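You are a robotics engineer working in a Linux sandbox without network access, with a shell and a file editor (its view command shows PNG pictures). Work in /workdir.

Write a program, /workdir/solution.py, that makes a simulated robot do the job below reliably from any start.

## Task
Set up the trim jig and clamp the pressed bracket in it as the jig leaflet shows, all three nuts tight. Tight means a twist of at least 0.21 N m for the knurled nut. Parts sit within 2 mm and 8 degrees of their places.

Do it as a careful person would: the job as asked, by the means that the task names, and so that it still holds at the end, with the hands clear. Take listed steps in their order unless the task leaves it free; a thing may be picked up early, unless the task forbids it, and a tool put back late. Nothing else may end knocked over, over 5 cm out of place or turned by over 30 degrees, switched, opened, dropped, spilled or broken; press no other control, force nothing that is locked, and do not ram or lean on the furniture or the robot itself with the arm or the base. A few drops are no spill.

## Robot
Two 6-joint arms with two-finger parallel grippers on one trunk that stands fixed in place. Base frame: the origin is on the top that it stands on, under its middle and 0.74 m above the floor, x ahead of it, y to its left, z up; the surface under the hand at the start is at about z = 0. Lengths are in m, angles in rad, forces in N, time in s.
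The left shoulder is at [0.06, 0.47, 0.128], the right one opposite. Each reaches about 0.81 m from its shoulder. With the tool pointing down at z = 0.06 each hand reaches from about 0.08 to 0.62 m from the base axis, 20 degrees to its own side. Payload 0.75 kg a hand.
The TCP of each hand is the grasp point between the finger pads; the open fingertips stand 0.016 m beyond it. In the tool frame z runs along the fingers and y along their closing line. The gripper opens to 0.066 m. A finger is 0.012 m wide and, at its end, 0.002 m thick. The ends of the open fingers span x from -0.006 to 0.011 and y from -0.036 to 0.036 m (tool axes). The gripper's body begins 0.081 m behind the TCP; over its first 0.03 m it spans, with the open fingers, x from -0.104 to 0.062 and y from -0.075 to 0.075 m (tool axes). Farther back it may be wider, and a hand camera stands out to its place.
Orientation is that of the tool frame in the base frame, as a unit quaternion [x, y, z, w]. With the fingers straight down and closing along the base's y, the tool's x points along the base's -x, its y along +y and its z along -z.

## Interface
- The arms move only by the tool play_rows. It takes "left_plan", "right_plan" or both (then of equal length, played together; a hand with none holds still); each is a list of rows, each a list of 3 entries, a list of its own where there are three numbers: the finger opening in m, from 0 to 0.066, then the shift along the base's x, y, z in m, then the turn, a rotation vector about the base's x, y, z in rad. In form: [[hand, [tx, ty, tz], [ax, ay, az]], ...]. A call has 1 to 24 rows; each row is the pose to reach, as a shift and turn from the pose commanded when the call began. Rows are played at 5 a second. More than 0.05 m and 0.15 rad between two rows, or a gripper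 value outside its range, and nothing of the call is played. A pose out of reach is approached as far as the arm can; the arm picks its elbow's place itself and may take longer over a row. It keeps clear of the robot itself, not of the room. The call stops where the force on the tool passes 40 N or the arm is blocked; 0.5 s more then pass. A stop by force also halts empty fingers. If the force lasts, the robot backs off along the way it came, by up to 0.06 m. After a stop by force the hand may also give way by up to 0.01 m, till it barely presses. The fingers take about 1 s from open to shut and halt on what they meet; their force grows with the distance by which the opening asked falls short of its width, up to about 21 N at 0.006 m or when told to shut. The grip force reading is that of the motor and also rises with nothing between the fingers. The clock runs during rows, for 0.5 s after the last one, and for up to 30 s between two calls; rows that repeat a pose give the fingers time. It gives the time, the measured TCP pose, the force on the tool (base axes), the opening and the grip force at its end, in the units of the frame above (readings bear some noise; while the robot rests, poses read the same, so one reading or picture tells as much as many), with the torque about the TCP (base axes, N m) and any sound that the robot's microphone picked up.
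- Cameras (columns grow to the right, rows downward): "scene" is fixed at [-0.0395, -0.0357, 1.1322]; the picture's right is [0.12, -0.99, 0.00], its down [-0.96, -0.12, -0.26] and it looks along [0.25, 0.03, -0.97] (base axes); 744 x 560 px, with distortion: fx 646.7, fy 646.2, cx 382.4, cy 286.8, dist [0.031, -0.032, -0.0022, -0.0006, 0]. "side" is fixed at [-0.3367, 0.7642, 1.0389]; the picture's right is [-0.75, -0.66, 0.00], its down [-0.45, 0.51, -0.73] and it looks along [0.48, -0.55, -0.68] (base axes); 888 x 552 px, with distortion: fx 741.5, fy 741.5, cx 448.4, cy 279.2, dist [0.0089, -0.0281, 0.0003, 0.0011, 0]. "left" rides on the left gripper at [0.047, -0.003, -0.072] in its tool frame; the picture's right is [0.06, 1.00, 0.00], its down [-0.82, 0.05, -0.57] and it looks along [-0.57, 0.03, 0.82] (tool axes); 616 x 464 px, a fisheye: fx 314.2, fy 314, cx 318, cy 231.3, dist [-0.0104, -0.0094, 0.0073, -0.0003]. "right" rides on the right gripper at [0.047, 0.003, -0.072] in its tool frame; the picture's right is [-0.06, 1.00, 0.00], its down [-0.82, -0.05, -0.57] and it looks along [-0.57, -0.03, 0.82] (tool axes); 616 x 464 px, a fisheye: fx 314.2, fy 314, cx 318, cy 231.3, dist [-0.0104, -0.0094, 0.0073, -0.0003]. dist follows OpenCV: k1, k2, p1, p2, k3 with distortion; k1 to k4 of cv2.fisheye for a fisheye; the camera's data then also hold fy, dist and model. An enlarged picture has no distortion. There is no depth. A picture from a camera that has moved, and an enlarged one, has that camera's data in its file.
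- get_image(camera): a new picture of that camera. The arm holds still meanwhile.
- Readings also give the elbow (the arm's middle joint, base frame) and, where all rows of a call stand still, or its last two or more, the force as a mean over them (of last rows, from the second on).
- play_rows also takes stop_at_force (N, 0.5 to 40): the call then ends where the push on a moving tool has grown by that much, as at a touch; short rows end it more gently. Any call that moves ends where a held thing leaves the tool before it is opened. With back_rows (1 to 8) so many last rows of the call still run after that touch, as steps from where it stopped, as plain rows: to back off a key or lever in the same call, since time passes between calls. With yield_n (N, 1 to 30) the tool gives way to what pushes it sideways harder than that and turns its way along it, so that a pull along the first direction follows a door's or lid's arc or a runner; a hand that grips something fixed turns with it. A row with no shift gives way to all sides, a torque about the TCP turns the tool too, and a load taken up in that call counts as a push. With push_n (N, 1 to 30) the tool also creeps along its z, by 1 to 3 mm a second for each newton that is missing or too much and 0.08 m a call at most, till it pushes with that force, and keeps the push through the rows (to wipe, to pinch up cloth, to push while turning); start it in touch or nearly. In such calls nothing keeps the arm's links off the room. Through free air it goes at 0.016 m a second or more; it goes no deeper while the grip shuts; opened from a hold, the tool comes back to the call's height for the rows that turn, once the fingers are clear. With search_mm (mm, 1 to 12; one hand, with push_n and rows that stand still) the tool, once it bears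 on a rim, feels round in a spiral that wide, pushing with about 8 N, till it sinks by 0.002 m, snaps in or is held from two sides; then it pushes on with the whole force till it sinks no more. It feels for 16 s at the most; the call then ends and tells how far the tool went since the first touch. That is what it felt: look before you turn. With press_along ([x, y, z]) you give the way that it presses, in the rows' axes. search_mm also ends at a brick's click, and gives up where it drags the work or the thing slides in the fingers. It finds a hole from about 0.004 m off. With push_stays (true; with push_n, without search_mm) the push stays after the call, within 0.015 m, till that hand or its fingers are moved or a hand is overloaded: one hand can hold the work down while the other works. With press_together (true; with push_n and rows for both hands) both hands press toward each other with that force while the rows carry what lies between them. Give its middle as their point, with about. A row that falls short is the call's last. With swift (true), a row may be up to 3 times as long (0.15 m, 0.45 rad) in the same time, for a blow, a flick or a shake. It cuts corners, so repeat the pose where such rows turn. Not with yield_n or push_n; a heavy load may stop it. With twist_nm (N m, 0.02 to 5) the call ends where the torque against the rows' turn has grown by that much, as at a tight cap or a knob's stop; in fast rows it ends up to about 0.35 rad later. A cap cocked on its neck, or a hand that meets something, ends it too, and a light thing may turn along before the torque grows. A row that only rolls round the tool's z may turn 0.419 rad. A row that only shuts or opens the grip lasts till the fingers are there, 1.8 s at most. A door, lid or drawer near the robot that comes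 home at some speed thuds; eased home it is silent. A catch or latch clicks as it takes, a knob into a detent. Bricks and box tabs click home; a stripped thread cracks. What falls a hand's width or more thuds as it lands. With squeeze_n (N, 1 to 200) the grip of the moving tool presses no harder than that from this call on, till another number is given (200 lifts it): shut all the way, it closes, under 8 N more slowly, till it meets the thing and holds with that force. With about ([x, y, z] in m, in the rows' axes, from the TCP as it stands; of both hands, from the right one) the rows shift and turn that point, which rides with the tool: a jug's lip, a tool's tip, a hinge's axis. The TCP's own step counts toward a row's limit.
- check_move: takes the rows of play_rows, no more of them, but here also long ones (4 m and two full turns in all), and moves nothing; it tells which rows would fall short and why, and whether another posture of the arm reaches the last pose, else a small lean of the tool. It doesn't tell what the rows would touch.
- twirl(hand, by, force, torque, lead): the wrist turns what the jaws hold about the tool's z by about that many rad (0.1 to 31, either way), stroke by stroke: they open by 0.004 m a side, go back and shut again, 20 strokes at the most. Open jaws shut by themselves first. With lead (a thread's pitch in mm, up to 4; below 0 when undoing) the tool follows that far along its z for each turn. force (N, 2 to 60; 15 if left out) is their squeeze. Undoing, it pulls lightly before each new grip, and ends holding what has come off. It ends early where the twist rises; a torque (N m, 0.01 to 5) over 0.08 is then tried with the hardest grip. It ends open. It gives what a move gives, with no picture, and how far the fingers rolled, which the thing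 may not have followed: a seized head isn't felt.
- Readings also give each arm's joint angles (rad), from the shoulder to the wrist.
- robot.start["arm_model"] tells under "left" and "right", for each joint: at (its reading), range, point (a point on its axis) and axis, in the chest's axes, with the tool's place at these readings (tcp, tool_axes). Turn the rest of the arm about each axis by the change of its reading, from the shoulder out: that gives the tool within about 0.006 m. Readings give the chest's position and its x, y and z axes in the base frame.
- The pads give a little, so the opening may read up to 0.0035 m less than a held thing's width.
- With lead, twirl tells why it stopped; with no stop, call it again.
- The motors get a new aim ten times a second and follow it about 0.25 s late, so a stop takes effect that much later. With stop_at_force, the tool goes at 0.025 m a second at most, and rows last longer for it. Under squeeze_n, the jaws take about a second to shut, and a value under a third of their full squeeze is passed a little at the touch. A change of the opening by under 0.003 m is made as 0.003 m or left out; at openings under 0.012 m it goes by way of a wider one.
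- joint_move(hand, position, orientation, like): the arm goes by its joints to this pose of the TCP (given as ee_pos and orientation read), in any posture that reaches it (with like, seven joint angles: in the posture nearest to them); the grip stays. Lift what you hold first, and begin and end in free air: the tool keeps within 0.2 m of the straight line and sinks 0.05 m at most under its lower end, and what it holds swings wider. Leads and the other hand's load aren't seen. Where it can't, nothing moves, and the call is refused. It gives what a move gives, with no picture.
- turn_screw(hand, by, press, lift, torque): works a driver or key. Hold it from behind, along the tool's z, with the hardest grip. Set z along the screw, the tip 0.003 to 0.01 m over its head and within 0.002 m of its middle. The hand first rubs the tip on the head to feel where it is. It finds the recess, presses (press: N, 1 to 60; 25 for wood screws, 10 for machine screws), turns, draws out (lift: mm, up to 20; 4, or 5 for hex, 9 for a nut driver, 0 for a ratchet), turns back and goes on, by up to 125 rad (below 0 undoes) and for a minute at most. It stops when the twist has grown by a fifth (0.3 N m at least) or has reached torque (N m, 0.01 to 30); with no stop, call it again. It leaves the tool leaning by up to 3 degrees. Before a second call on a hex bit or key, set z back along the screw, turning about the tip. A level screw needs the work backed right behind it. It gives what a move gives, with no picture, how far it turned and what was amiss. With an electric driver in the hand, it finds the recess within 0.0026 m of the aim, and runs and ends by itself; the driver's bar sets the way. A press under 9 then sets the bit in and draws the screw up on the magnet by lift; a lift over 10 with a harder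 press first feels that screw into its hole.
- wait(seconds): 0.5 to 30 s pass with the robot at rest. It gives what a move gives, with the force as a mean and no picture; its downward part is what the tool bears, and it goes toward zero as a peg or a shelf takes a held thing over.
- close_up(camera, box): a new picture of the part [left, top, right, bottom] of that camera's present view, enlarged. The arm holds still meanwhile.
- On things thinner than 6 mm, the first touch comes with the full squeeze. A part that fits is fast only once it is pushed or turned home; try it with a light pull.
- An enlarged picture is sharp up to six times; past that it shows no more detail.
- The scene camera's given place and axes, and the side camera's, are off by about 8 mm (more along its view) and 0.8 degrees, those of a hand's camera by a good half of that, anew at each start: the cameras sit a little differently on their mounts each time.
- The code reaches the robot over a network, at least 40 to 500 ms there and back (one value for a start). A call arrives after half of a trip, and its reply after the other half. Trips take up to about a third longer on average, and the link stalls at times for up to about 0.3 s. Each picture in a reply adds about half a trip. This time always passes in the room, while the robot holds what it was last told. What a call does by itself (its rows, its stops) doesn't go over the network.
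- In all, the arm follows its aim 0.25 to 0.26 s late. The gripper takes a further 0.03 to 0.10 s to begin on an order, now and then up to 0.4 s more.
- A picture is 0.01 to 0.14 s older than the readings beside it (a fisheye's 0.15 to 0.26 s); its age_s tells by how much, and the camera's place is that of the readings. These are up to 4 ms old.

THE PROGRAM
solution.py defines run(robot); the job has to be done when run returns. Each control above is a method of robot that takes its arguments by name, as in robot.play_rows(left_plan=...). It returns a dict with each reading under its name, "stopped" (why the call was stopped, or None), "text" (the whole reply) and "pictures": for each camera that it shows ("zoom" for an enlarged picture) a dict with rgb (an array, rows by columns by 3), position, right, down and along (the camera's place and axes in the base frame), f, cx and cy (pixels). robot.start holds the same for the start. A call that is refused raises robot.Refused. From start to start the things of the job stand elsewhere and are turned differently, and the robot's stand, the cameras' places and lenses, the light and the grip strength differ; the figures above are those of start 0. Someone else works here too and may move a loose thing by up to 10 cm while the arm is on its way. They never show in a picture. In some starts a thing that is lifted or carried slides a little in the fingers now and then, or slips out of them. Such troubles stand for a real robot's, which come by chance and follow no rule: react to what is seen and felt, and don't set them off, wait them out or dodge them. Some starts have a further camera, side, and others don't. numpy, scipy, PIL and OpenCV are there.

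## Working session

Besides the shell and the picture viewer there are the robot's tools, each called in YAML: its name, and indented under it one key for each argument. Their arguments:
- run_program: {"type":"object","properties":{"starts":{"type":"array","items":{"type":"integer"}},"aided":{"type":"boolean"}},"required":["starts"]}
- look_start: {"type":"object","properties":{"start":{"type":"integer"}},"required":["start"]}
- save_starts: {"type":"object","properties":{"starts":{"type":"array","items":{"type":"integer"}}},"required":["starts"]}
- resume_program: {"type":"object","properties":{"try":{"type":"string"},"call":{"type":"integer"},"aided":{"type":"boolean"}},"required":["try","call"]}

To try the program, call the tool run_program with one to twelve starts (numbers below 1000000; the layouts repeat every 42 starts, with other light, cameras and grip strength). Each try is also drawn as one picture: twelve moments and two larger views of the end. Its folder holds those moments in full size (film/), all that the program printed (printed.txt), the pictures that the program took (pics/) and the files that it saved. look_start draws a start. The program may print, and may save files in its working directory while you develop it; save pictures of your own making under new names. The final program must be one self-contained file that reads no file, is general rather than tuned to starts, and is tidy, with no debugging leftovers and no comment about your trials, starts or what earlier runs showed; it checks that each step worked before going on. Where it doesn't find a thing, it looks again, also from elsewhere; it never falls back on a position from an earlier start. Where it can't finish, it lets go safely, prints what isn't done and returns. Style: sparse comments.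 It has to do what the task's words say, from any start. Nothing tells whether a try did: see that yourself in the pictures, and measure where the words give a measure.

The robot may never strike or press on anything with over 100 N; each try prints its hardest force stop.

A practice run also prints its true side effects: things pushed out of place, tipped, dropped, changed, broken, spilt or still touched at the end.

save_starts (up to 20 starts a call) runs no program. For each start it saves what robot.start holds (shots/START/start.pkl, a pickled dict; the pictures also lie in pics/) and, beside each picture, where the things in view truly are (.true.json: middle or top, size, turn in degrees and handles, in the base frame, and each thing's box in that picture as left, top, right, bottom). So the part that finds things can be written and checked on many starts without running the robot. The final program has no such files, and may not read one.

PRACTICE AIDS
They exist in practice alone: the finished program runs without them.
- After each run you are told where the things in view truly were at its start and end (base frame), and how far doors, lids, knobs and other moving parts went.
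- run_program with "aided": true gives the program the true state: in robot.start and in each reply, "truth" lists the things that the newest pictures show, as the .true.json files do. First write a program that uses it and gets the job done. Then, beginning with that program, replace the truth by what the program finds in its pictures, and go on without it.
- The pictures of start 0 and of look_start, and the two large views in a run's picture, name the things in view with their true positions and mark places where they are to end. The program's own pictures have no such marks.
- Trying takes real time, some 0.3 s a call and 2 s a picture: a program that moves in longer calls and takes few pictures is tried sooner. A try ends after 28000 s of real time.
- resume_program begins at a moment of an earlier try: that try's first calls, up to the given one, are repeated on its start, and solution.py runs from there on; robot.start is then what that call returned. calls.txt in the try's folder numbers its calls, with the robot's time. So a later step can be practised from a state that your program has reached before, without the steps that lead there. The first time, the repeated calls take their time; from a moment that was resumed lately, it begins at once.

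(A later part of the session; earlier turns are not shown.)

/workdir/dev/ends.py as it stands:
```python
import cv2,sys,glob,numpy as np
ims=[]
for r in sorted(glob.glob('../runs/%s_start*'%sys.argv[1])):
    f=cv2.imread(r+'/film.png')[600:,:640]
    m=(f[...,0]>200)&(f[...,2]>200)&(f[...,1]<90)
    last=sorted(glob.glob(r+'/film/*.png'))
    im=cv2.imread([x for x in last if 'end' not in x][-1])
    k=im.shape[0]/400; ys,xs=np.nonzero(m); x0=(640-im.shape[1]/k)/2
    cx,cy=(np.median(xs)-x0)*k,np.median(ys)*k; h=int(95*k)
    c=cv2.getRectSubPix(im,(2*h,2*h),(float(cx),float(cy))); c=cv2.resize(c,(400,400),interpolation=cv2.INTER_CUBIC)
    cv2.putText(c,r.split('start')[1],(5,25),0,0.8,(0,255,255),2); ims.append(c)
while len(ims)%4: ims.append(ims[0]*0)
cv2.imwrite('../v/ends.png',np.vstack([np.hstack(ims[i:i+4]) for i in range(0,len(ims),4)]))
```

run_program:
  starts: [284,285,286,287,288,289,290,291]

```text
start 284: the program ran to its end; ended at 5832 s after 2037 calls; force stops 0; side effects: none; picture: runs/065_start284/film.png
truly, at the start (base frame, m): black rest button middle [0.175, 0.174, 0.016], turned 90.0 degrees; black rest button middle [0.531, 0.098, 0.016], turned 38.0 degrees; black rest button middle [0.49, -0.114, 0.011], turned -90.0 degrees; brass locating pin middle [0.176, -0.238, 0.023], turned 132.0 degrees; brass locating pin middle [0.319, 0.252, 0.023], turned 110.0 degrees; red guide post middle [0.591, 0.106, 0.036], turned 28.0 degrees; red guide post middle [0.479, 0.015, 0.036], turned -113.0 degrees; blue heel post middle [0.124, 0.079, 0.02], turned 74.0 degrees; blue heel post middle [0.166, 0.134, 0.02], turned -84.0 degrees; blue heel post middle [0.483, -0.057, 0.02], turned -97.0 degrees; pressed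 seat bracket middle [0.244, -0.567, 0.015], turned -1.0 degrees; clamp strap middle [0.419, -0.376, 0.02], turned -88.0 degrees; thick washer middle [0.337, -0.378, 0.017], turned -88.0 degrees; clamp strap middle [0.421, -0.422, 0.02], turned -88.0 degrees; thick washer middle [0.339, -0.424, 0.017], turned -88.0 degrees; clamp strap middle [0.422, -0.468, 0.02], turned -88.0 degrees
truly, at the end (base frame, m): black rest button middle [0.303, -0.054, 0.022], turned 44.0 degrees; black rest button middle [0.367, -0.15, 0.022], turned -21.0 degrees; black rest button middle [0.303, -0.246, 0.022], turned 94.0 degrees; brass locating pin middle [0.367, -0.246, 0.029], turned -159.0 degrees; brass locating pin middle [0.367, -0.054, 0.029], turned 49.0 degrees; red guide post middle [0.335, -0.022, 0.042], turned 71.0 degrees; red guide post middle [0.335, -0.278, 0.042], turned -124.0 degrees; blue heel post middle [0.239, -0.054, 0.026], turned -62.0 degrees; blue heel post middle [0.239, -0.246, 0.026], turned -125.0 degrees; blue heel post middle [0.431, -0.15, 0.026], turned -79.0 degrees; pressed seat bracket middle [0.335, -0.151, 0.053], turned -90.0 degrees; clamp strap middle [0.269, -0.245, 0.046], turned -90.0 degrees; thick washer middle [0.36, -0.308, 0.011], turned -156.0 degrees; clamp strap middle [0.4, -0.15, 0.046], turned 90.0 degrees; thick washer middle [0.399, -0.15, 0.053], turned 38.0 degrees; clamp strap middle [0.269, -0.053, 0.046], turned -90.0 degrees
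Setting the bracket down: the right arm was stopped: stopped in row 14 (right hand): the held thing left the tool; the commanded pose is now the measured one.
Recovering: the bracket is not where it should be.
Recovering: the strap is not where it should be.
Setting the washer down: the right arm was stopped: stopped in row 9 (right hand): the held thing left the tool; the commanded pose is now the measured one.
Recovering: the washer is not where it should be.
Recovering: the washer is not where it should be.
Recovering: the washer is not where it should be.
Recovering: the washer is not where it should be.
Recovering: the washer is not where it should be.
Recovering: the washer is not where it should be.
Recovering: the washer is not where it should be.
Recovering: the washer is not where it should be.
Recovering: the washer is not where it should be.
Recovering: the washer is not where it should be.
Recovering: the washer is not where it should be.
Recovering: the washer is not where it should be.
Recovering: the washer is not where it should be.
Recovering: the washer is not where it should be.
Recovering: the washer is not where it should be.
Recovering: the washer is not where it should be.
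Recovering: the washer is not where it should be.
Recovering: the washer is not where it should be.
Recovering: the washer is not where it should be.
Recovering: the washer is not where it should be.
Stopping: not every washer could be put in its place.
Not done: 1 x washer to be seated, 3 x nut to be seated, 3 x nut to be tightened.

start 285: the program ran to its end; ended at 1297 s after 661 calls; force stops 0; side effects: none; picture: runs/065_start285/film.png
truly, at the start (base frame, m): black rest button middle [0.478, 0.165, 0.016], turned -160.0 degrees; black rest button middle [0.117, -0.032, 0.016], turned 7.0 degrees; black rest button middle [0.416, -0.088, 0.016], turned 103.0 degrees; brass locating pin middle [0.276, 0.235, 0.023], turned 73.0 degrees; brass locating pin middle [0.226, 0.271, 0.023], turned -25.0 degrees; red guide post middle [0.434, -0.035, 0.036], turned 72.0 degrees; red guide post middle [0.202, 0.014, 0.036], turned 37.0 degrees; blue heel post middle [0.441, 0.034, 0.02], turned 91.0 degrees; blue heel post middle [0.405, 0.226, 0.02], turned 20.0 degrees; blue heel post middle [0.445, -0.172, 0.011], turned 87.0 degrees; pressed seat bracket middle [0.491, -0.575, 0.015], turned 171.0 degrees; clamp strap middle [0.37, -0.357, 0.02], turned -96.0 degrees; thick washer middle [0.288, -0.349, 0.017], turned -96.0 degrees; clamp strap middle [0.365, -0.403, 0.02], turned -96.0 degrees; thick washer middle [0.283, -0.394, 0.017], turned -96.0 degrees; clamp strap middle [0.36, -0.449, 0.02], turned -96.0 degrees
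truly, at the end (base frame, m): black rest button middle [0.253, -0.054, 0.022], turned -70.0 degrees; black rest button middle [0.317, -0.15, 0.022], turned -143.0 degrees; black rest button middle [0.253, -0.246, 0.022], turned -92.0 degrees; brass locating pin middle [0.317, -0.246, 0.029], turned 128.0 degrees; brass locating pin middle [0.317, -0.054, 0.029], turned -26.0 degrees; red guide post middle [0.285, -0.278, 0.042], turned 87.0 degrees; red guide post middle [0.285, -0.022, 0.042], turned 37.0 degrees; blue heel post middle [0.381, -0.15, 0.026], turned -102.0 degrees; blue heel post middle [0.189, -0.054, 0.026], turned -174.0 degrees; blue heel post middle [0.189, -0.246, 0.026], turned 42.0 degrees; pressed seat bracket middle [0.285, -0.15, 0.052], turned -90.0 degrees; clamp strap middle [0.219, -0.054, 0.045], turned -90.0 degrees; thick washer middle [0.221, -0.054, 0.052], turned 60.0 degrees; clamp strap middle [0.351, -0.149, 0.045], turned 90.0 degrees; thick washer middle [0.349, -0.15, 0.052], turned -84.0 degrees; clamp strap middle [0.219, -0.246, 0.045], turned -90.0 degrees
Recovering: the strap is not where it should be.
Recovering: the nut is not where it should be.
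The bracket is clamped and all three nuts are tight.

start 286: the program ran to its end; ended at 1327 s after 659 calls; force stops 0; side effects: none; picture: runs/065_start286/film.png
truly, at the start (base frame, m): black rest button middle [0.357, 0.139, 0.016], turned 40.0 degrees; black rest button middle [0.175, -0.098, 0.016], turned -29.0 degrees; black rest button middle [0.096, -0.033, 0.016], turned -151.0 degrees; brass locating pin middle [0.281, -0.084, 0.023], turned 155.0 degrees; brass locating pin middle [0.476, -0.097, 0.023], turned -53.0 degrees; red guide post middle [0.555, 0.071, 0.036], turned 175.0 degrees; red guide post middle [0.487, -0.205, 0.017], turned 156.0 degrees; blue heel post middle [0.29, 0.166, 0.02], turned -133.0 degrees; blue heel post middle [0.138, 0.106, 0.02], turned 125.0 degrees; blue heel post middle [0.196, -0.045, 0.02], turned -26.0 degrees; pressed seat bracket middle [0.225, -0.684, 0.015], turned 171.0 degrees; clamp strap middle [0.401, -0.466, 0.02], turned -99.0 degrees; thick washer middle [0.32, -0.453, 0.017], turned -99.0 degrees; clamp strap middle [0.394, -0.511, 0.02], turned -99.0 degrees; thick washer middle [0.313, -0.499, 0.017], turned -99.0 degrees; clamp strap middle [0.386, -0.557, 0.02], turned -99.0 degrees
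truly, at the end (base frame, m): black rest button middle [0.303, -0.346, 0.022], turned 129.0 degrees; black rest button middle [0.303, -0.154, 0.022], turned -30.0 degrees; black rest button middle [0.367, -0.25, 0.022], turned 88.0 degrees; brass locating pin middle [0.367, -0.154, 0.029], turned 154.0 degrees; brass locating pin middle [0.367, -0.346, 0.029], turned 37.0 degrees; red guide post middle [0.335, -0.122, 0.042], turned 83.0 degrees; red guide post middle [0.335, -0.378, 0.042], turned -98.0 degrees; blue heel post middle [0.239, -0.346, 0.026], turned 92.0 degrees; blue heel post middle [0.431, -0.25, 0.026], turned 125.0 degrees; blue heel post middle [0.239, -0.154, 0.026], turned 139.0 degrees; pressed seat bracket middle [0.335, -0.25, 0.052], turned -90.0 degrees; clamp strap middle [0.269, -0.346, 0.045], turned -90.0 degrees; thick washer middle [0.271, -0.154, 0.052], turned -45.0 degrees; clamp strap middle [0.401, -0.25, 0.045], turned 90.0 degrees; thick washer middle [0.399, -0.25, 0.052], turned -76.0 degrees; clamp strap middle [0.269, -0.154, 0.045], turned -90.0 degrees
Recovering: the bracket lies the other way round.
The bracket is clamped and all three nuts are tight.

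start 287: the program ran to its end; ended at 1214 s after 629 calls; force stops 0; side effects: none; picture: runs/065_start287/film.png
truly, at the start (base frame, m): black rest button middle [0.404, 0.361, 0.016], turned 133.0 degrees; black rest button middle [0.152, -0.014, 0.016], turned 24.0 degrees; black rest button middle [0.509, 0.202, 0.016], turned 9.0 degrees; brass locating pin middle [0.482, 0.027, 0.023], turned 81.0 degrees; brass locating pin middle [0.096, 0.149, 0.023], turned 21.0 degrees; red guide post middle [0.565, 0.214, 0.036], turned -128.0 degrees; red guide post middle [0.359, 0.359, 0.036], turned -93.0 degrees; blue heel post middle [0.477, 0.327, 0.02], turned -116.0 degrees; blue heel post middle [0.188, -0.082, 0.02], turned 135.0 degrees; blue heel post middle [0.179, 0.082, 0.011], turned 87.0 degrees; pressed seat bracket middle [0.406, -0.494, 0.015], turned 133.0 degrees; clamp strap middle [0.409, -0.249, 0.02], turned -90.0 degrees; thick washer middle [0.327, -0.249, 0.017], turned -90.0 degrees; clamp strap middle [0.409, -0.295, 0.02], turned -90.0 degrees; thick washer middle [0.327, -0.295, 0.017], turned -90.0 degrees; clamp strap middle [0.409, -0.341, 0.02], turned -90.0 degrees
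truly, at the end (base frame, m): black rest button middle [0.303, -0.146, 0.022], turned 179.0 degrees; black rest button middle [0.367, -0.05, 0.022], turned -148.0 degrees; black rest button middle [0.303, 0.047, 0.022], turned 10.0 degrees; brass locating pin middle [0.367, -0.146, 0.029], turned 141.0 degrees; brass locating pin middle [0.367, 0.046, 0.029], turned 107.0 degrees; red guide post middle [0.335, -0.178, 0.042], turned 174.0 degrees; red guide post middle [0.335, 0.078, 0.042], turned -92.0 degrees; blue heel post middle [0.239, 0.046, 0.026], turned 19.0 degrees; blue heel post middle [0.239, -0.146, 0.026], turned 135.0 degrees; blue heel post middle [0.431, -0.05, 0.026], turned -56.0 degrees; pressed seat bracket middle [0.335, -0.049, 0.052], turned -90.0 degrees; clamp strap middle [0.269, 0.047, 0.045], turned -90.0 degrees; thick washer middle [0.271, -0.146, 0.052], turned -135.0 degrees; clamp strap middle [0.269, -0.146, 0.045], turned -90.0 degrees; thick washer middle [0.399, -0.05, 0.052], turned 105.0 degrees; clamp strap middle [0.4, -0.05, 0.045], turned 90.0 degrees
Recovering: the hand does not get to the part.
Recovering: the strap is not where it should be.
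The bracket is clamped and all three nuts are tight.

start 288: the program ran to its end; ended at 1281 s after 644 calls; force stops 0; side effects: none; picture: runs/065_start288/film.png
truly, at the start (base frame, m): black rest button middle [0.57, 0.205, 0.016], turned 120.0 degrees; black rest button middle [0.484, -0.067, 0.016], turned 62.0 degrees; black rest button middle [0.333, 0.116, 0.016], turned 162.0 degrees; brass locating pin middle [0.11, 0.049, 0.023], turned 38.0 degrees; brass locating pin middle [0.249, 0.337, 0.023], turned 17.0 degrees; red guide post middle [0.511, 0.208, 0.036], turned -115.0 degrees; red guide post middle [0.177, 0.049, 0.036], turned -66.0 degrees; blue heel post middle [0.212, 0.156, 0.02], turned 1.0 degrees; blue heel post middle [0.201, 0.23, 0.02], turned 116.0 degrees; blue heel post middle [0.391, 0.357, 0.02], turned 74.0 degrees; pressed seat bracket middle [0.431, -0.492, 0.015], turned -154.0 degrees; clamp strap middle [0.418, -0.247, 0.02], turned -89.0 degrees; thick washer middle [0.336, -0.249, 0.017], turned -89.0 degrees; clamp strap middle [0.419, -0.293, 0.02], turned -89.0 degrees; thick washer middle [0.337, -0.295, 0.017], turned -89.0 degrees; clamp strap middle [0.42, -0.339, 0.02], turned -89.0 degrees
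truly, at the end (base frame, m): black rest button middle [0.367, -0.05, 0.022], turned -149.0 degrees; black rest button middle [0.303, -0.146, 0.022], turned -135.0 degrees; black rest button middle [0.303, 0.046, 0.022], turned 79.0 degrees; brass locating pin middle [0.367, -0.146, 0.029], turned -35.0 degrees; brass locating pin middle [0.367, 0.046, 0.029], turned 101.0 degrees; red guide post middle [0.335, -0.178, 0.042], turned -122.0 degrees; red guide post middle [0.335, 0.078, 0.042], turned -56.0 degrees; blue heel post middle [0.239, 0.046, 0.026], turned 1.0 degrees; blue heel post middle [0.239, -0.146, 0.026], turned 56.0 degrees; blue heel post middle [0.431, -0.05, 0.026], turned 58.0 degrees; pressed seat bracket middle [0.335, -0.049, 0.052], turned -90.0 degrees; clamp strap middle [0.269, -0.146, 0.045], turned -91.0 degrees; thick washer middle [0.271, 0.046, 0.052], turned -37.0 degrees; clamp strap middle [0.4, -0.05, 0.045], turned 90.0 degrees; thick washer middle [0.271, -0.146, 0.052], turned 75.0 degrees; clamp strap middle [0.269, 0.046, 0.045], turned -90.0 degrees
The bracket is clamped and all three nuts are tight.

start 289: the program ran to its end; ended at 1241 s after 676 calls; force stops 0; side effects: none; picture: runs/065_start289/film.png
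truly, at the start (base frame, m): black rest button middle [0.28, 0.268, 0.016], turned 37.0 degrees; black rest button middle [0.211, 0.137, 0.016], turned -19.0 degrees; black rest button middle [0.398, 0.226, 0.016], turned 124.0 degrees; brass locating pin middle [0.138, -0.125, 0.023], turned 137.0 degrees; brass locating pin middle [0.104, 0.197, 0.023], turned 54.0 degrees; red guide post middle [0.499, 0.142, 0.036], turned -133.0 degrees; red guide post middle [0.382, 0.162, 0.043], turned -73.0 degrees; blue heel post middle [0.551, 0.104, 0.02], turned 53.0 degrees; blue heel post middle [0.186, 0.086, 0.02], turned 68.0 degrees; blue heel post middle [0.466, -0.094, 0.02], turned -47.0 degrees; pressed seat bracket middle [0.454, -0.57, 0.015], turned -168.0 degrees; clamp strap middle [0.357, -0.365, 0.02], turned -93.0 degrees; thick washer middle [0.275, -0.361, 0.017], turned -93.0 degrees; clamp strap middle [0.355, -0.411, 0.02], turned -93.0 degrees; thick washer middle [0.273, -0.407, 0.017], turned -93.0 degrees; clamp strap middle [0.352, -0.457, 0.02], turned -93.0 degrees
truly, at the end (base frame, m): black rest button middle [0.303, -0.054, 0.022], turned 36.0 degrees; black rest button middle [0.303, -0.246, 0.022], turned 86.0 degrees; black rest button middle [0.367, -0.15, 0.022], turned -137.0 degrees; brass locating pin middle [0.367, -0.054, 0.029], turned -75.0 degrees; brass locating pin middle [0.367, -0.246, 0.029], turned 129.0 degrees; red guide post middle [0.335, -0.278, 0.042], turned -104.0 degrees; red guide post middle [0.335, -0.022, 0.042], turned 16.0 degrees; blue heel post middle [0.239, -0.246, 0.026], turned 83.0 degrees; blue heel post middle [0.239, -0.054, 0.026], turned -127.0 degrees; blue heel post middle [0.431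, -0.15, 0.026], turned -47.0 degrees; pressed seat bracket middle [0.335, -0.15, 0.052], turned -90.0 degrees; clamp strap middle [0.269, -0.247, 0.045], turned -90.0 degrees; thick washer middle [0.399, -0.15, 0.052], turned 85.0 degrees; clamp strap middle [0.401, -0.149, 0.045], turned 90.0 degrees; thick washer middle [0.271, -0.245, 0.052], turned -23.0 degrees; clamp strap middle [0.269, -0.054, 0.045], turned -90.0 degrees
The bracket is clamped and all three nuts are tight.

start 290: the program ran to its end; ended at 1184 s after 624 calls; force stops 0; side effects: none; picture: runs/065_start290/film.png
truly, at the start (base frame, m): black rest button middle [0.493, 0.27, 0.016], turned -38.0 degrees; black rest button middle [0.3, 0.231, 0.016], turned -84.0 degrees; black rest button middle [0.181, -0.275, 0.011], turned 90.0 degrees; brass locating pin middle [0.162, -0.136, 0.023], turned -76.0 degrees; brass locating pin middle [0.177, -0.024, 0.011], turned -89.0 degrees; red guide post middle [0.526, 0.09, 0.036], turned 83.0 degrees; red guide post middle [0.162, 0.126, 0.036], turned 76.0 degrees; blue heel post middle [0.544, 0.227, 0.02], turned -3.0 degrees; blue heel post middle [0.444, 0.242, 0.02], turned -170.0 degrees; blue heel post middle [0.086, -0.086, 0.02], turned -35.0 degrees; pressed seat bracket middle [0.268, -0.606, 0.015], turned -16.0 degrees; clamp strap middle [0.358, -0.368, 0.02], turned -92.0 degrees; thick washer middle [0.276, -0.364, 0.017], turned -92.0 degrees; clamp strap middle [0.356, -0.414, 0.02], turned -92.0 degrees; thick washer middle [0.274, -0.41, 0.017], turned -92.0 degrees; clamp strap middle [0.354, -0.46, 0.02], turned -92.0 degrees
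truly, at the end (base frame, m): black rest button middle [0.303, -0.054, 0.022], turned -36.0 degrees; black rest button middle [0.367, -0.15, 0.022], turned -142.0 degrees; black rest button middle [0.303, -0.246, 0.022], turned -13.0 degrees; brass locating pin middle [0.367, -0.054, 0.029], turned 88.0 degrees; brass locating pin middle [0.367, -0.246, 0.029], turned -56.0 degrees; red guide post middle [0.335, -0.278, 0.042], turned 129.0 degrees; red guide post middle [0.335, -0.022, 0.042], turned 92.0 degrees; blue heel post middle [0.431, -0.15, 0.026], turned -63.0 degrees; blue heel post middle [0.239, -0.246, 0.026], turned 115.0 degrees; blue heel post middle [0.239, -0.054, 0.026], turned 25.0 degrees; pressed seat bracket middle [0.334, -0.15, 0.052], turned -90.0 degrees; clamp strap middle [0.401, -0.149, 0.045], turned 90.0 degrees; thick washer middle [0.271, -0.054, 0.052], turned -67.0 degrees; clamp strap middle [0.269, -0.246, 0.045], turned -90.0 degrees; thick washer middle [0.271, -0.246, 0.052], turned -53.0 degrees; clamp strap middle [0.269, -0.054, 0.045], turned -90.0 degrees
The bracket is clamped and all three nuts are tight.

start 291: the program ran to its end; ended at 1422 s after 769 calls; force stops 0; side effects: none; picture: runs/065_start291/film.png
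truly, at the start (base frame, m): black rest button middle [0.163, -0.093, 0.016], turned 154.0 degrees; black rest button middle [0.175, 0.215, 0.016], turned 104.0 degrees; black rest button middle [0.365, 0.37, 0.016], turned -121.0 degrees; brass locating pin middle [0.471, 0.007, 0.023], turned -6.0 degrees; brass locating pin middle [0.12, 0.015, 0.023], turned -174.0 degrees; red guide post middle [0.271, 0.358, 0.036], turned -135.0 degrees; red guide post middle [0.491, 0.316, 0.036], turned 111.0 degrees; blue heel post middle [0.508, 0.221, 0.02], turned 128.0 degrees; blue heel post middle [0.283, 0.116, 0.018], turned 156.0 degrees; blue heel post middle [0.474, 0.11, 0.02], turned -119.0 degrees; pressed seat bracket middle [0.298, -0.494, 0.015], turned -143.0 degrees; clamp strap middle [0.409, -0.249, 0.02], turned -90.0 degrees; thick washer middle [0.327, -0.249, 0.017], turned -90.0 degrees; clamp strap middle [0.409, -0.295, 0.02], turned -90.0 degrees; thick washer middle [0.327, -0.295, 0.017], turned -90.0 degrees; clamp strap middle [0.409, -0.341, 0.02], turned -90.0 degrees
truly, at the end (base frame, m): black rest button middle [0.303, -0.146, 0.022], turned 154.0 degrees; black rest button middle [0.367, -0.05, 0.022], turned 73.0 degrees; black rest button middle [0.303, 0.046, 0.022], turned 59.0 degrees; brass locating pin middle [0.367, 0.046, 0.029], turned -95.0 degrees; brass locating pin middle [0.367, -0.146, 0.029], turned 160.0 degrees; red guide post middle [0.335, 0.078, 0.042], turned -135.0 degrees; red guide post middle [0.335, -0.178, 0.042], turned 37.0 degrees; blue heel post middle [0.239, 0.046, 0.026], turned -71.0 degrees; blue heel post middle [0.431, -0.05, 0.026], turned 60.0 degrees; blue heel post middle [0.239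, -0.146, 0.026], turned -134.0 degrees; pressed seat bracket middle [0.335, -0.05, 0.052], turned -90.0 degrees; clamp strap middle [0.269, -0.145, 0.045], turned -90.0 degrees; thick washer middle [0.271, -0.146, 0.052], turned 165.0 degrees; clamp strap middle [0.27, 0.047, 0.045], turned -91.0 degrees; thick washer middle [0.399, -0.05, 0.052], turned 105.0 degrees; clamp strap middle [0.401, -0.049, 0.045], turned 90.0 degrees
Recovering: the nut is not where it should be.
Recovering: the nut is not where it should be.
The bracket is clamped and all three nuts are tight.
```

```bash
cd /workdir; cmp solution.py keep/solution_065.py && echo same; cd dev; python3 ends.py 065; ls ../runs | tail -12
```

```text
same
061_start283
062_start277
063_start277
064_start277
065_start284
065_start285
065_start286
065_start287
065_start288
065_start289
065_start290
065_start291
```

View /workdir/dev/v/ends.png

```text
The path /workdir/dev/v/ends.png does not exist. Please provide a valid path.
```

```bash
cd /workdir/runs; ls 065_start284 | head -20; for s in 284 285 286 287 288 289 290 291; do echo "== $s"; cat 065_start$s/printed.txt | cut -c1-200 | uniq -c | tail -14; done
```

```text
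calls.txt
film
film.png
pics
printed.txt
solution.py
== 284
      1 Setting the bracket down: the right arm was stopped: stopped in row 14 (right hand): the held thing left the tool; the commanded pose is now the measured one.
      1 Recovering: the bracket is not where it should be.
      1 Recovering: the strap is not where it should be.
      1 Setting the washer down: the right arm was stopped: stopped in row 9 (right hand): the held thing left the tool; the commanded pose is now the measured one.
     20 Recovering: the washer is not where it should be.
      1 Stopping: not every washer could be put in its place.
      1 Not done: 1 x washer to be seated, 3 x nut to be seated, 3 x nut to be tightened.
== 285
      1 Recovering: the strap is not where it should be.
      1 Recovering: the nut is not where it should be.
      1 The bracket is clamped and all three nuts are tight.
== 286
      1 Recovering: the bracket lies the other way round.
      1 The bracket is clamped and all three nuts are tight.
== 287
      1 Recovering: the hand does not get to the part.
      1 Recovering: the strap is not where it should be.
      1 The bracket is clamped and all three nuts are tight.
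== 288
      1 The bracket is clamped and all three nuts are tight.
== 289
      1 The bracket is clamped and all three nuts are tight.
== 290
      1 The bracket is clamped and all three nuts are tight.
== 291
      2 Recovering: the nut is not where it should be.
      1 The bracket is clamped and all three nuts are tight.
```

```bash
cd /workdir/dev; cat ends.py; ls -lt /workdir/v /workdir/dev/v 2>/dev/null | head
```

```text
import cv2,sys,glob,numpy as np
ims=[]
for r in sorted(glob.glob('../runs/%s_start*'%sys.argv[1])):
    f=cv2.imread(r+'/film.png')[600:,:640]
    m=(f[...,0]>200)&(f[...,2]>200)&(f[...,1]<90)
    last=sorted(glob.glob(r+'/film/*.png'))
    im=cv2.imread([x for x in last if 'end' not in x][-1])
    k=im.shape[0]/400; ys,xs=np.nonzero(m); x0=(640-im.shape[1]/k)/2
    cx,cy=(np.median(xs)-x0)*k,np.median(ys)*k; h=int(95*k)
    c=cv2.getRectSubPix(im,(2*h,2*h),(float(cx),float(cy))); c=cv2.resize(c,(400,400),interpolation=cv2.INTER_CUBIC)
    cv2.putText(c,r.split('start')[1],(5,25),0,0.8,(0,255,255),2); ims.append(c)
while len(ims)%4: ims.append(ims[0]*0)
cv2.imwrite('../v/ends.png',np.vstack([np.hstack(ims[i:i+4]) for i in range(0,len(ims),4)]))
/workdir/v:
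total 15448
-rw-r--r-- 1 agent agent 1298332 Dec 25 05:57 ends.png
-rw-r--r-- 1 agent agent 1049096 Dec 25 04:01 a.png
-rw-r--r-- 1 agent agent 1945303 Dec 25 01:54 t27.png
-rw-r--r-- 1 agent agent  377338 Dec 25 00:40 t25.png
-rw-r--r-- 1 agent agent  170017 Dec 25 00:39 t26.png
-rw-r--r-- 1 agent agent  218363 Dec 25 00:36 t24.png
-rw-r--r-- 1 agent agent 1271431 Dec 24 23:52 t23.png
-rw-r--r-- 1 agent agent 2263560 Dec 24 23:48 t20_155.png
```

View /workdir/v/ends.png

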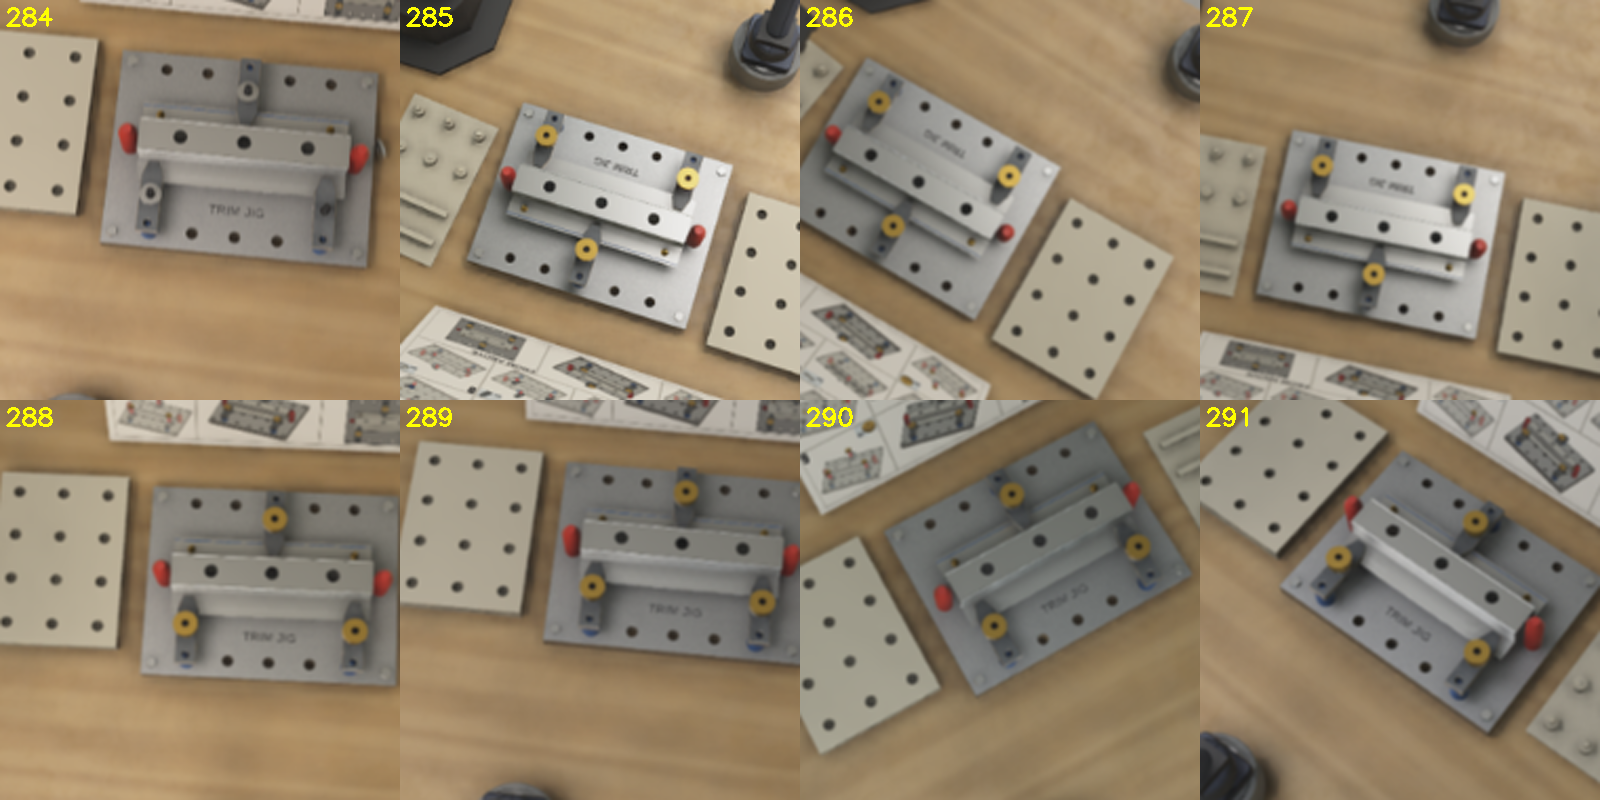

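View /workdir/runs/065_start284/film.png

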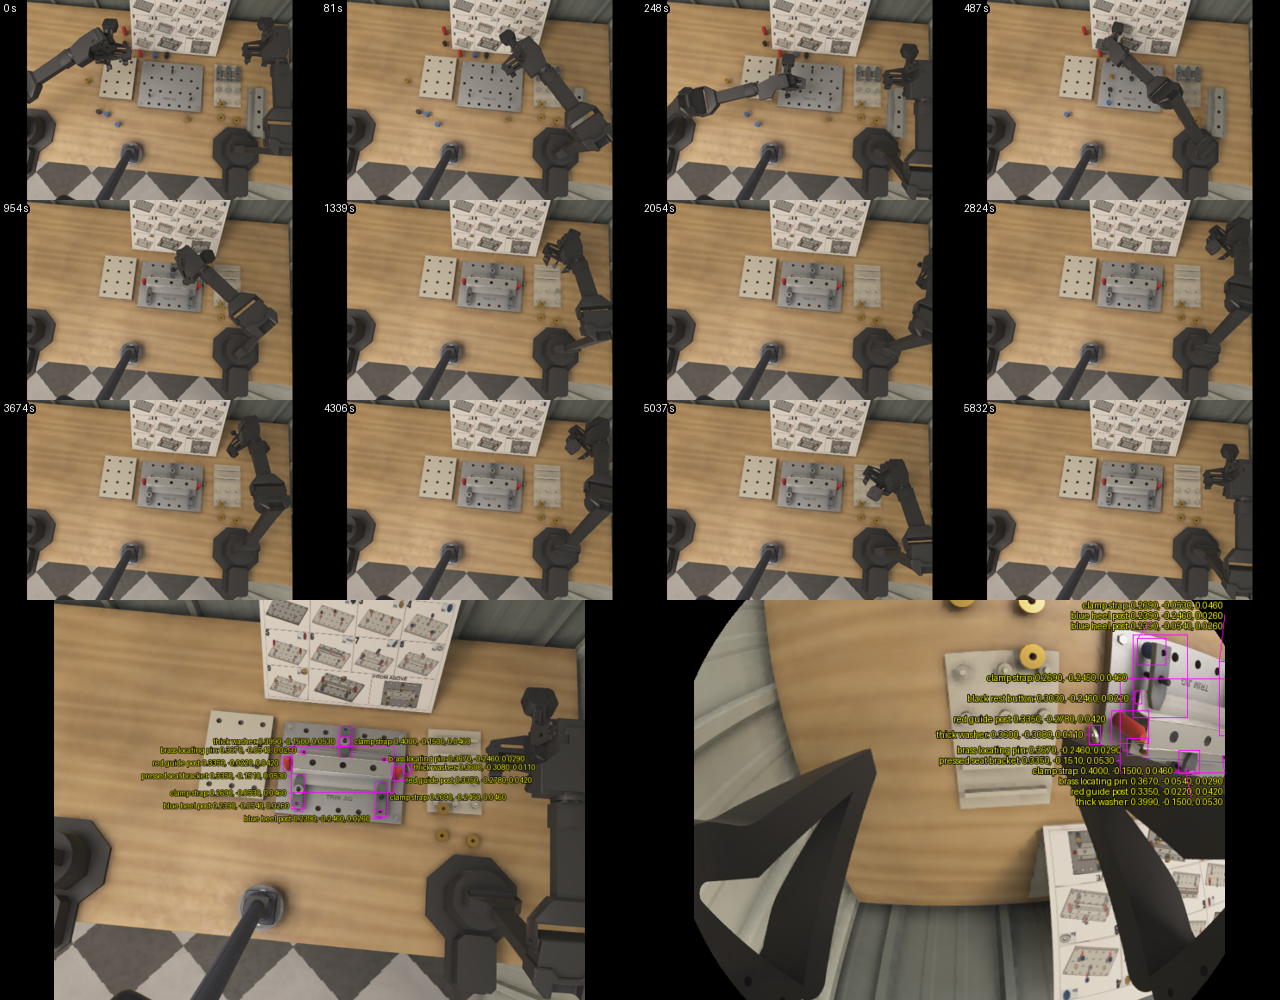

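run_program:
  starts: [292,293]

```text
start 292: the program ran to its end; ended at 1350 s after 640 calls; force stops 0; side effects: none; picture: runs/066_start292/film.png
truly, at the start (base frame, m): black rest button middle [0.18, 0.052, 0.016], turned 179.0 degrees; black rest button middle [0.123, 0.256, 0.016], turned 69.0 degrees; black rest button middle [0.267, 0.324, 0.016], turned 140.0 degrees; brass locating pin middle [0.158, -0.056, 0.023], turned 123.0 degrees; brass locating pin middle [0.469, -0.121, 0.023], turned 139.0 degrees; red guide post middle [0.278, 0.088, 0.028], turned 11.0 degrees; red guide post middle [0.482, 0.006, 0.036], turned -43.0 degrees; blue heel post middle [0.503, 0.282, 0.02], turned 52.0 degrees; blue heel post middle [0.171, 0.24, 0.02], turned 136.0 degrees; blue heel post middle [0.509, 0.23, 0.02], turned 36.0 degrees; pressed seat bracket middle [0.481, -0.478, 0.015], turned -17.0 degrees; clamp strap middle [0.413, -0.245, 0.02], turned -83.0 degrees; thick washer middle [0.331, -0.256, 0.017], turned -83.0 degrees; clamp strap middle [0.419, -0.291, 0.02], turned -83.0 degrees; thick washer middle [0.337, -0.302, 0.017], turned -83.0 degrees; clamp strap middle [0.424, -0.337, 0.02], turned -83.0 degrees
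truly, at the end (base frame, m): black rest button middle [0.303, 0.046, 0.022], turned 164.0 degrees; black rest button middle [0.303, -0.146, 0.022], turned -35.0 degrees; black rest button middle [0.367, -0.05, 0.022], turned 110.0 degrees; brass locating pin middle [0.367, -0.146, 0.029], turned 124.0 degrees; brass locating pin middle [0.367, 0.046, 0.029], turned 166.0 degrees; red guide post middle [0.335, -0.178, 0.042], turned -162.0 degrees; red guide post middle [0.335, 0.078, 0.042], turned 32.0 degrees; blue heel post middle [0.431, -0.05, 0.026], turned 36.0 degrees; blue heel post middle [0.239, -0.146, 0.026], turned 92.0 degrees; blue heel post middle [0.239, 0.046, 0.026], turned -144.0 degrees; pressed seat bracket middle [0.335, -0.049, 0.052], turned -90.0 degrees; clamp strap middle [0.269, -0.147, 0.045], turned -90.0 degrees; thick washer middle [0.271, 0.046, 0.052], turned 172.0 degrees; clamp strap middle [0.269, 0.045, 0.045], turned -90.0 degrees; thick washer middle [0.271, -0.147, 0.052], turned 180.0 degrees; clamp strap middle [0.401, -0.05, 0.045], turned 90.0 degrees
Recovering: the nut is not where it should be.
The bracket is clamped and all three nuts are tight.

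start 293: the program ran to its end; ended at 1350 s after 682 calls; force stops 0; side effects: none; picture: runs/066_start293/film.png
truly, at the start (base frame, m): black rest button middle [0.477, 0.08, 0.016], turned -95.0 degrees; black rest button middle [0.495, 0.26, 0.011], turned -91.0 degrees; black rest button middle [0.533, 0.23, 0.016], turned -102.0 degrees; brass locating pin middle [0.209, 0.181, 0.011], turned 89.0 degrees; brass locating pin middle [0.592, 0.23, 0.023], turned 157.0 degrees; red guide post middle [0.131, 0.109, 0.036], turned 135.0 degrees; red guide post middle [0.174, 0.041, 0.01], turned -90.0 degrees; blue heel post middle [0.26, 0.116, 0.018], turned -175.0 degrees; blue heel post middle [0.42, 0.35, 0.02], turned -148.0 degrees; blue heel post middle [0.21, 0.334, 0.02], turned 112.0 degrees; pressed seat bracket middle [0.398, -0.509, 0.015], turned -127.0 degrees; clamp strap middle [0.429, -0.239, 0.02], turned -85.0 degrees; thick washer middle [0.347, -0.245, 0.017], turned -85.0 degrees; clamp strap middle [0.432, -0.285, 0.02], turned -85.0 degrees; thick washer middle [0.351, -0.291, 0.017], turned -85.0 degrees; clamp strap middle [0.436, -0.331, 0.02], turned -86.0 degrees
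truly, at the end (base frame, m): black rest button middle [0.367, -0.05, 0.022], turned -141.0 degrees; black rest button middle [0.303, -0.146, 0.022], turned -56.0 degrees; black rest button middle [0.303, 0.046, 0.022], turned -12.0 degrees; brass locating pin middle [0.367, -0.146, 0.029], turned 93.0 degrees; brass locating pin middle [0.367, 0.046, 0.029], turned 126.0 degrees; red guide post middle [0.335, 0.078, 0.042], turned 135.0 degrees; red guide post middle [0.335, -0.178, 0.042], turned 40.0 degrees; blue heel post middle [0.431, -0.05, 0.026], turned 101.0 degrees; blue heel post middle [0.239, -0.146, 0.026], turned 150.0 degrees; blue heel post middle [0.239, 0.046, 0.026], turned -93.0 degrees; pressed seat bracket middle [0.335, -0.05, 0.052], turned -90.0 degrees; clamp strap middle [0.27, -0.146, 0.045], turned -90.0 degrees; thick washer middle [0.271, 0.046, 0.052], turned 82.0 degrees; clamp strap middle [0.401, -0.051, 0.045], turned 90.0 degrees; thick washer middle [0.271, -0.146, 0.052], turned 127.0 degrees; clamp strap middle [0.27, 0.046, 0.045], turned -90.0 degrees
Setting the locating pin down: the left arm was stopped: stopped in row 7 (left hand): the held thing left the tool; the commanded pose is now the measured one.
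Recovering: the locating pin is not where it should be.
The bracket is clamped and all three nuts are tight.
```

```bash
cd /workdir/dev; python3 ends.py 066; cd ..; cmp solution.py runs/066_start292/solution.py && cmp solution.py runs/065_start284/solution.py && echo same; for r in runs/065_start* runs/066_start*; do echo "$r left-tool:$(grep -c 'left the tool' $r/printed.txt) rec:$(grep -c Recovering $r/printed.txt)"; done; grep -n -i "twirl" runs/066_start292/calls.txt | tail -8 | cut -c1-260; grep -n "open(\|truth\|np.load\|imwrite\|imread" solution.py | head
```

```text
same
runs/065_start284 left-tool:2 rec:22
runs/065_start285 left-tool:0 rec:2
runs/065_start286 left-tool:0 rec:1
runs/065_start287 left-tool:0 rec:2
runs/065_start288 left-tool:0 rec:0
runs/065_start289 left-tool:0 rec:0
runs/065_start290 left-tool:0 rec:0
runs/065_start291 left-tool:0 rec:2
runs/066_start292 left-tool:0 rec:1
runs/066_start293 left-tool:1 rec:1
```

View /workdir/v/ends.png

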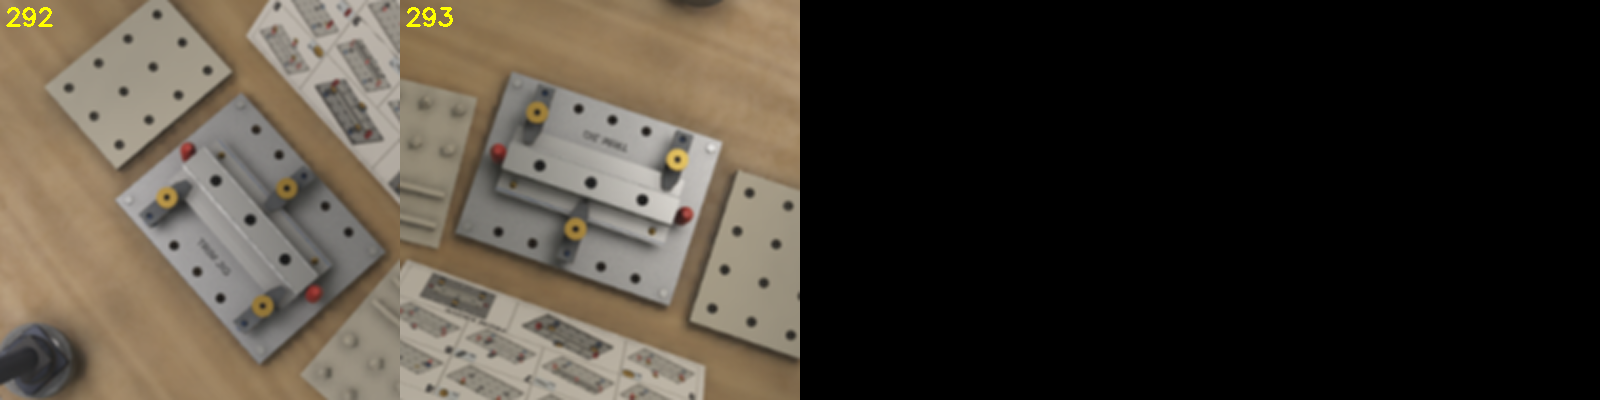

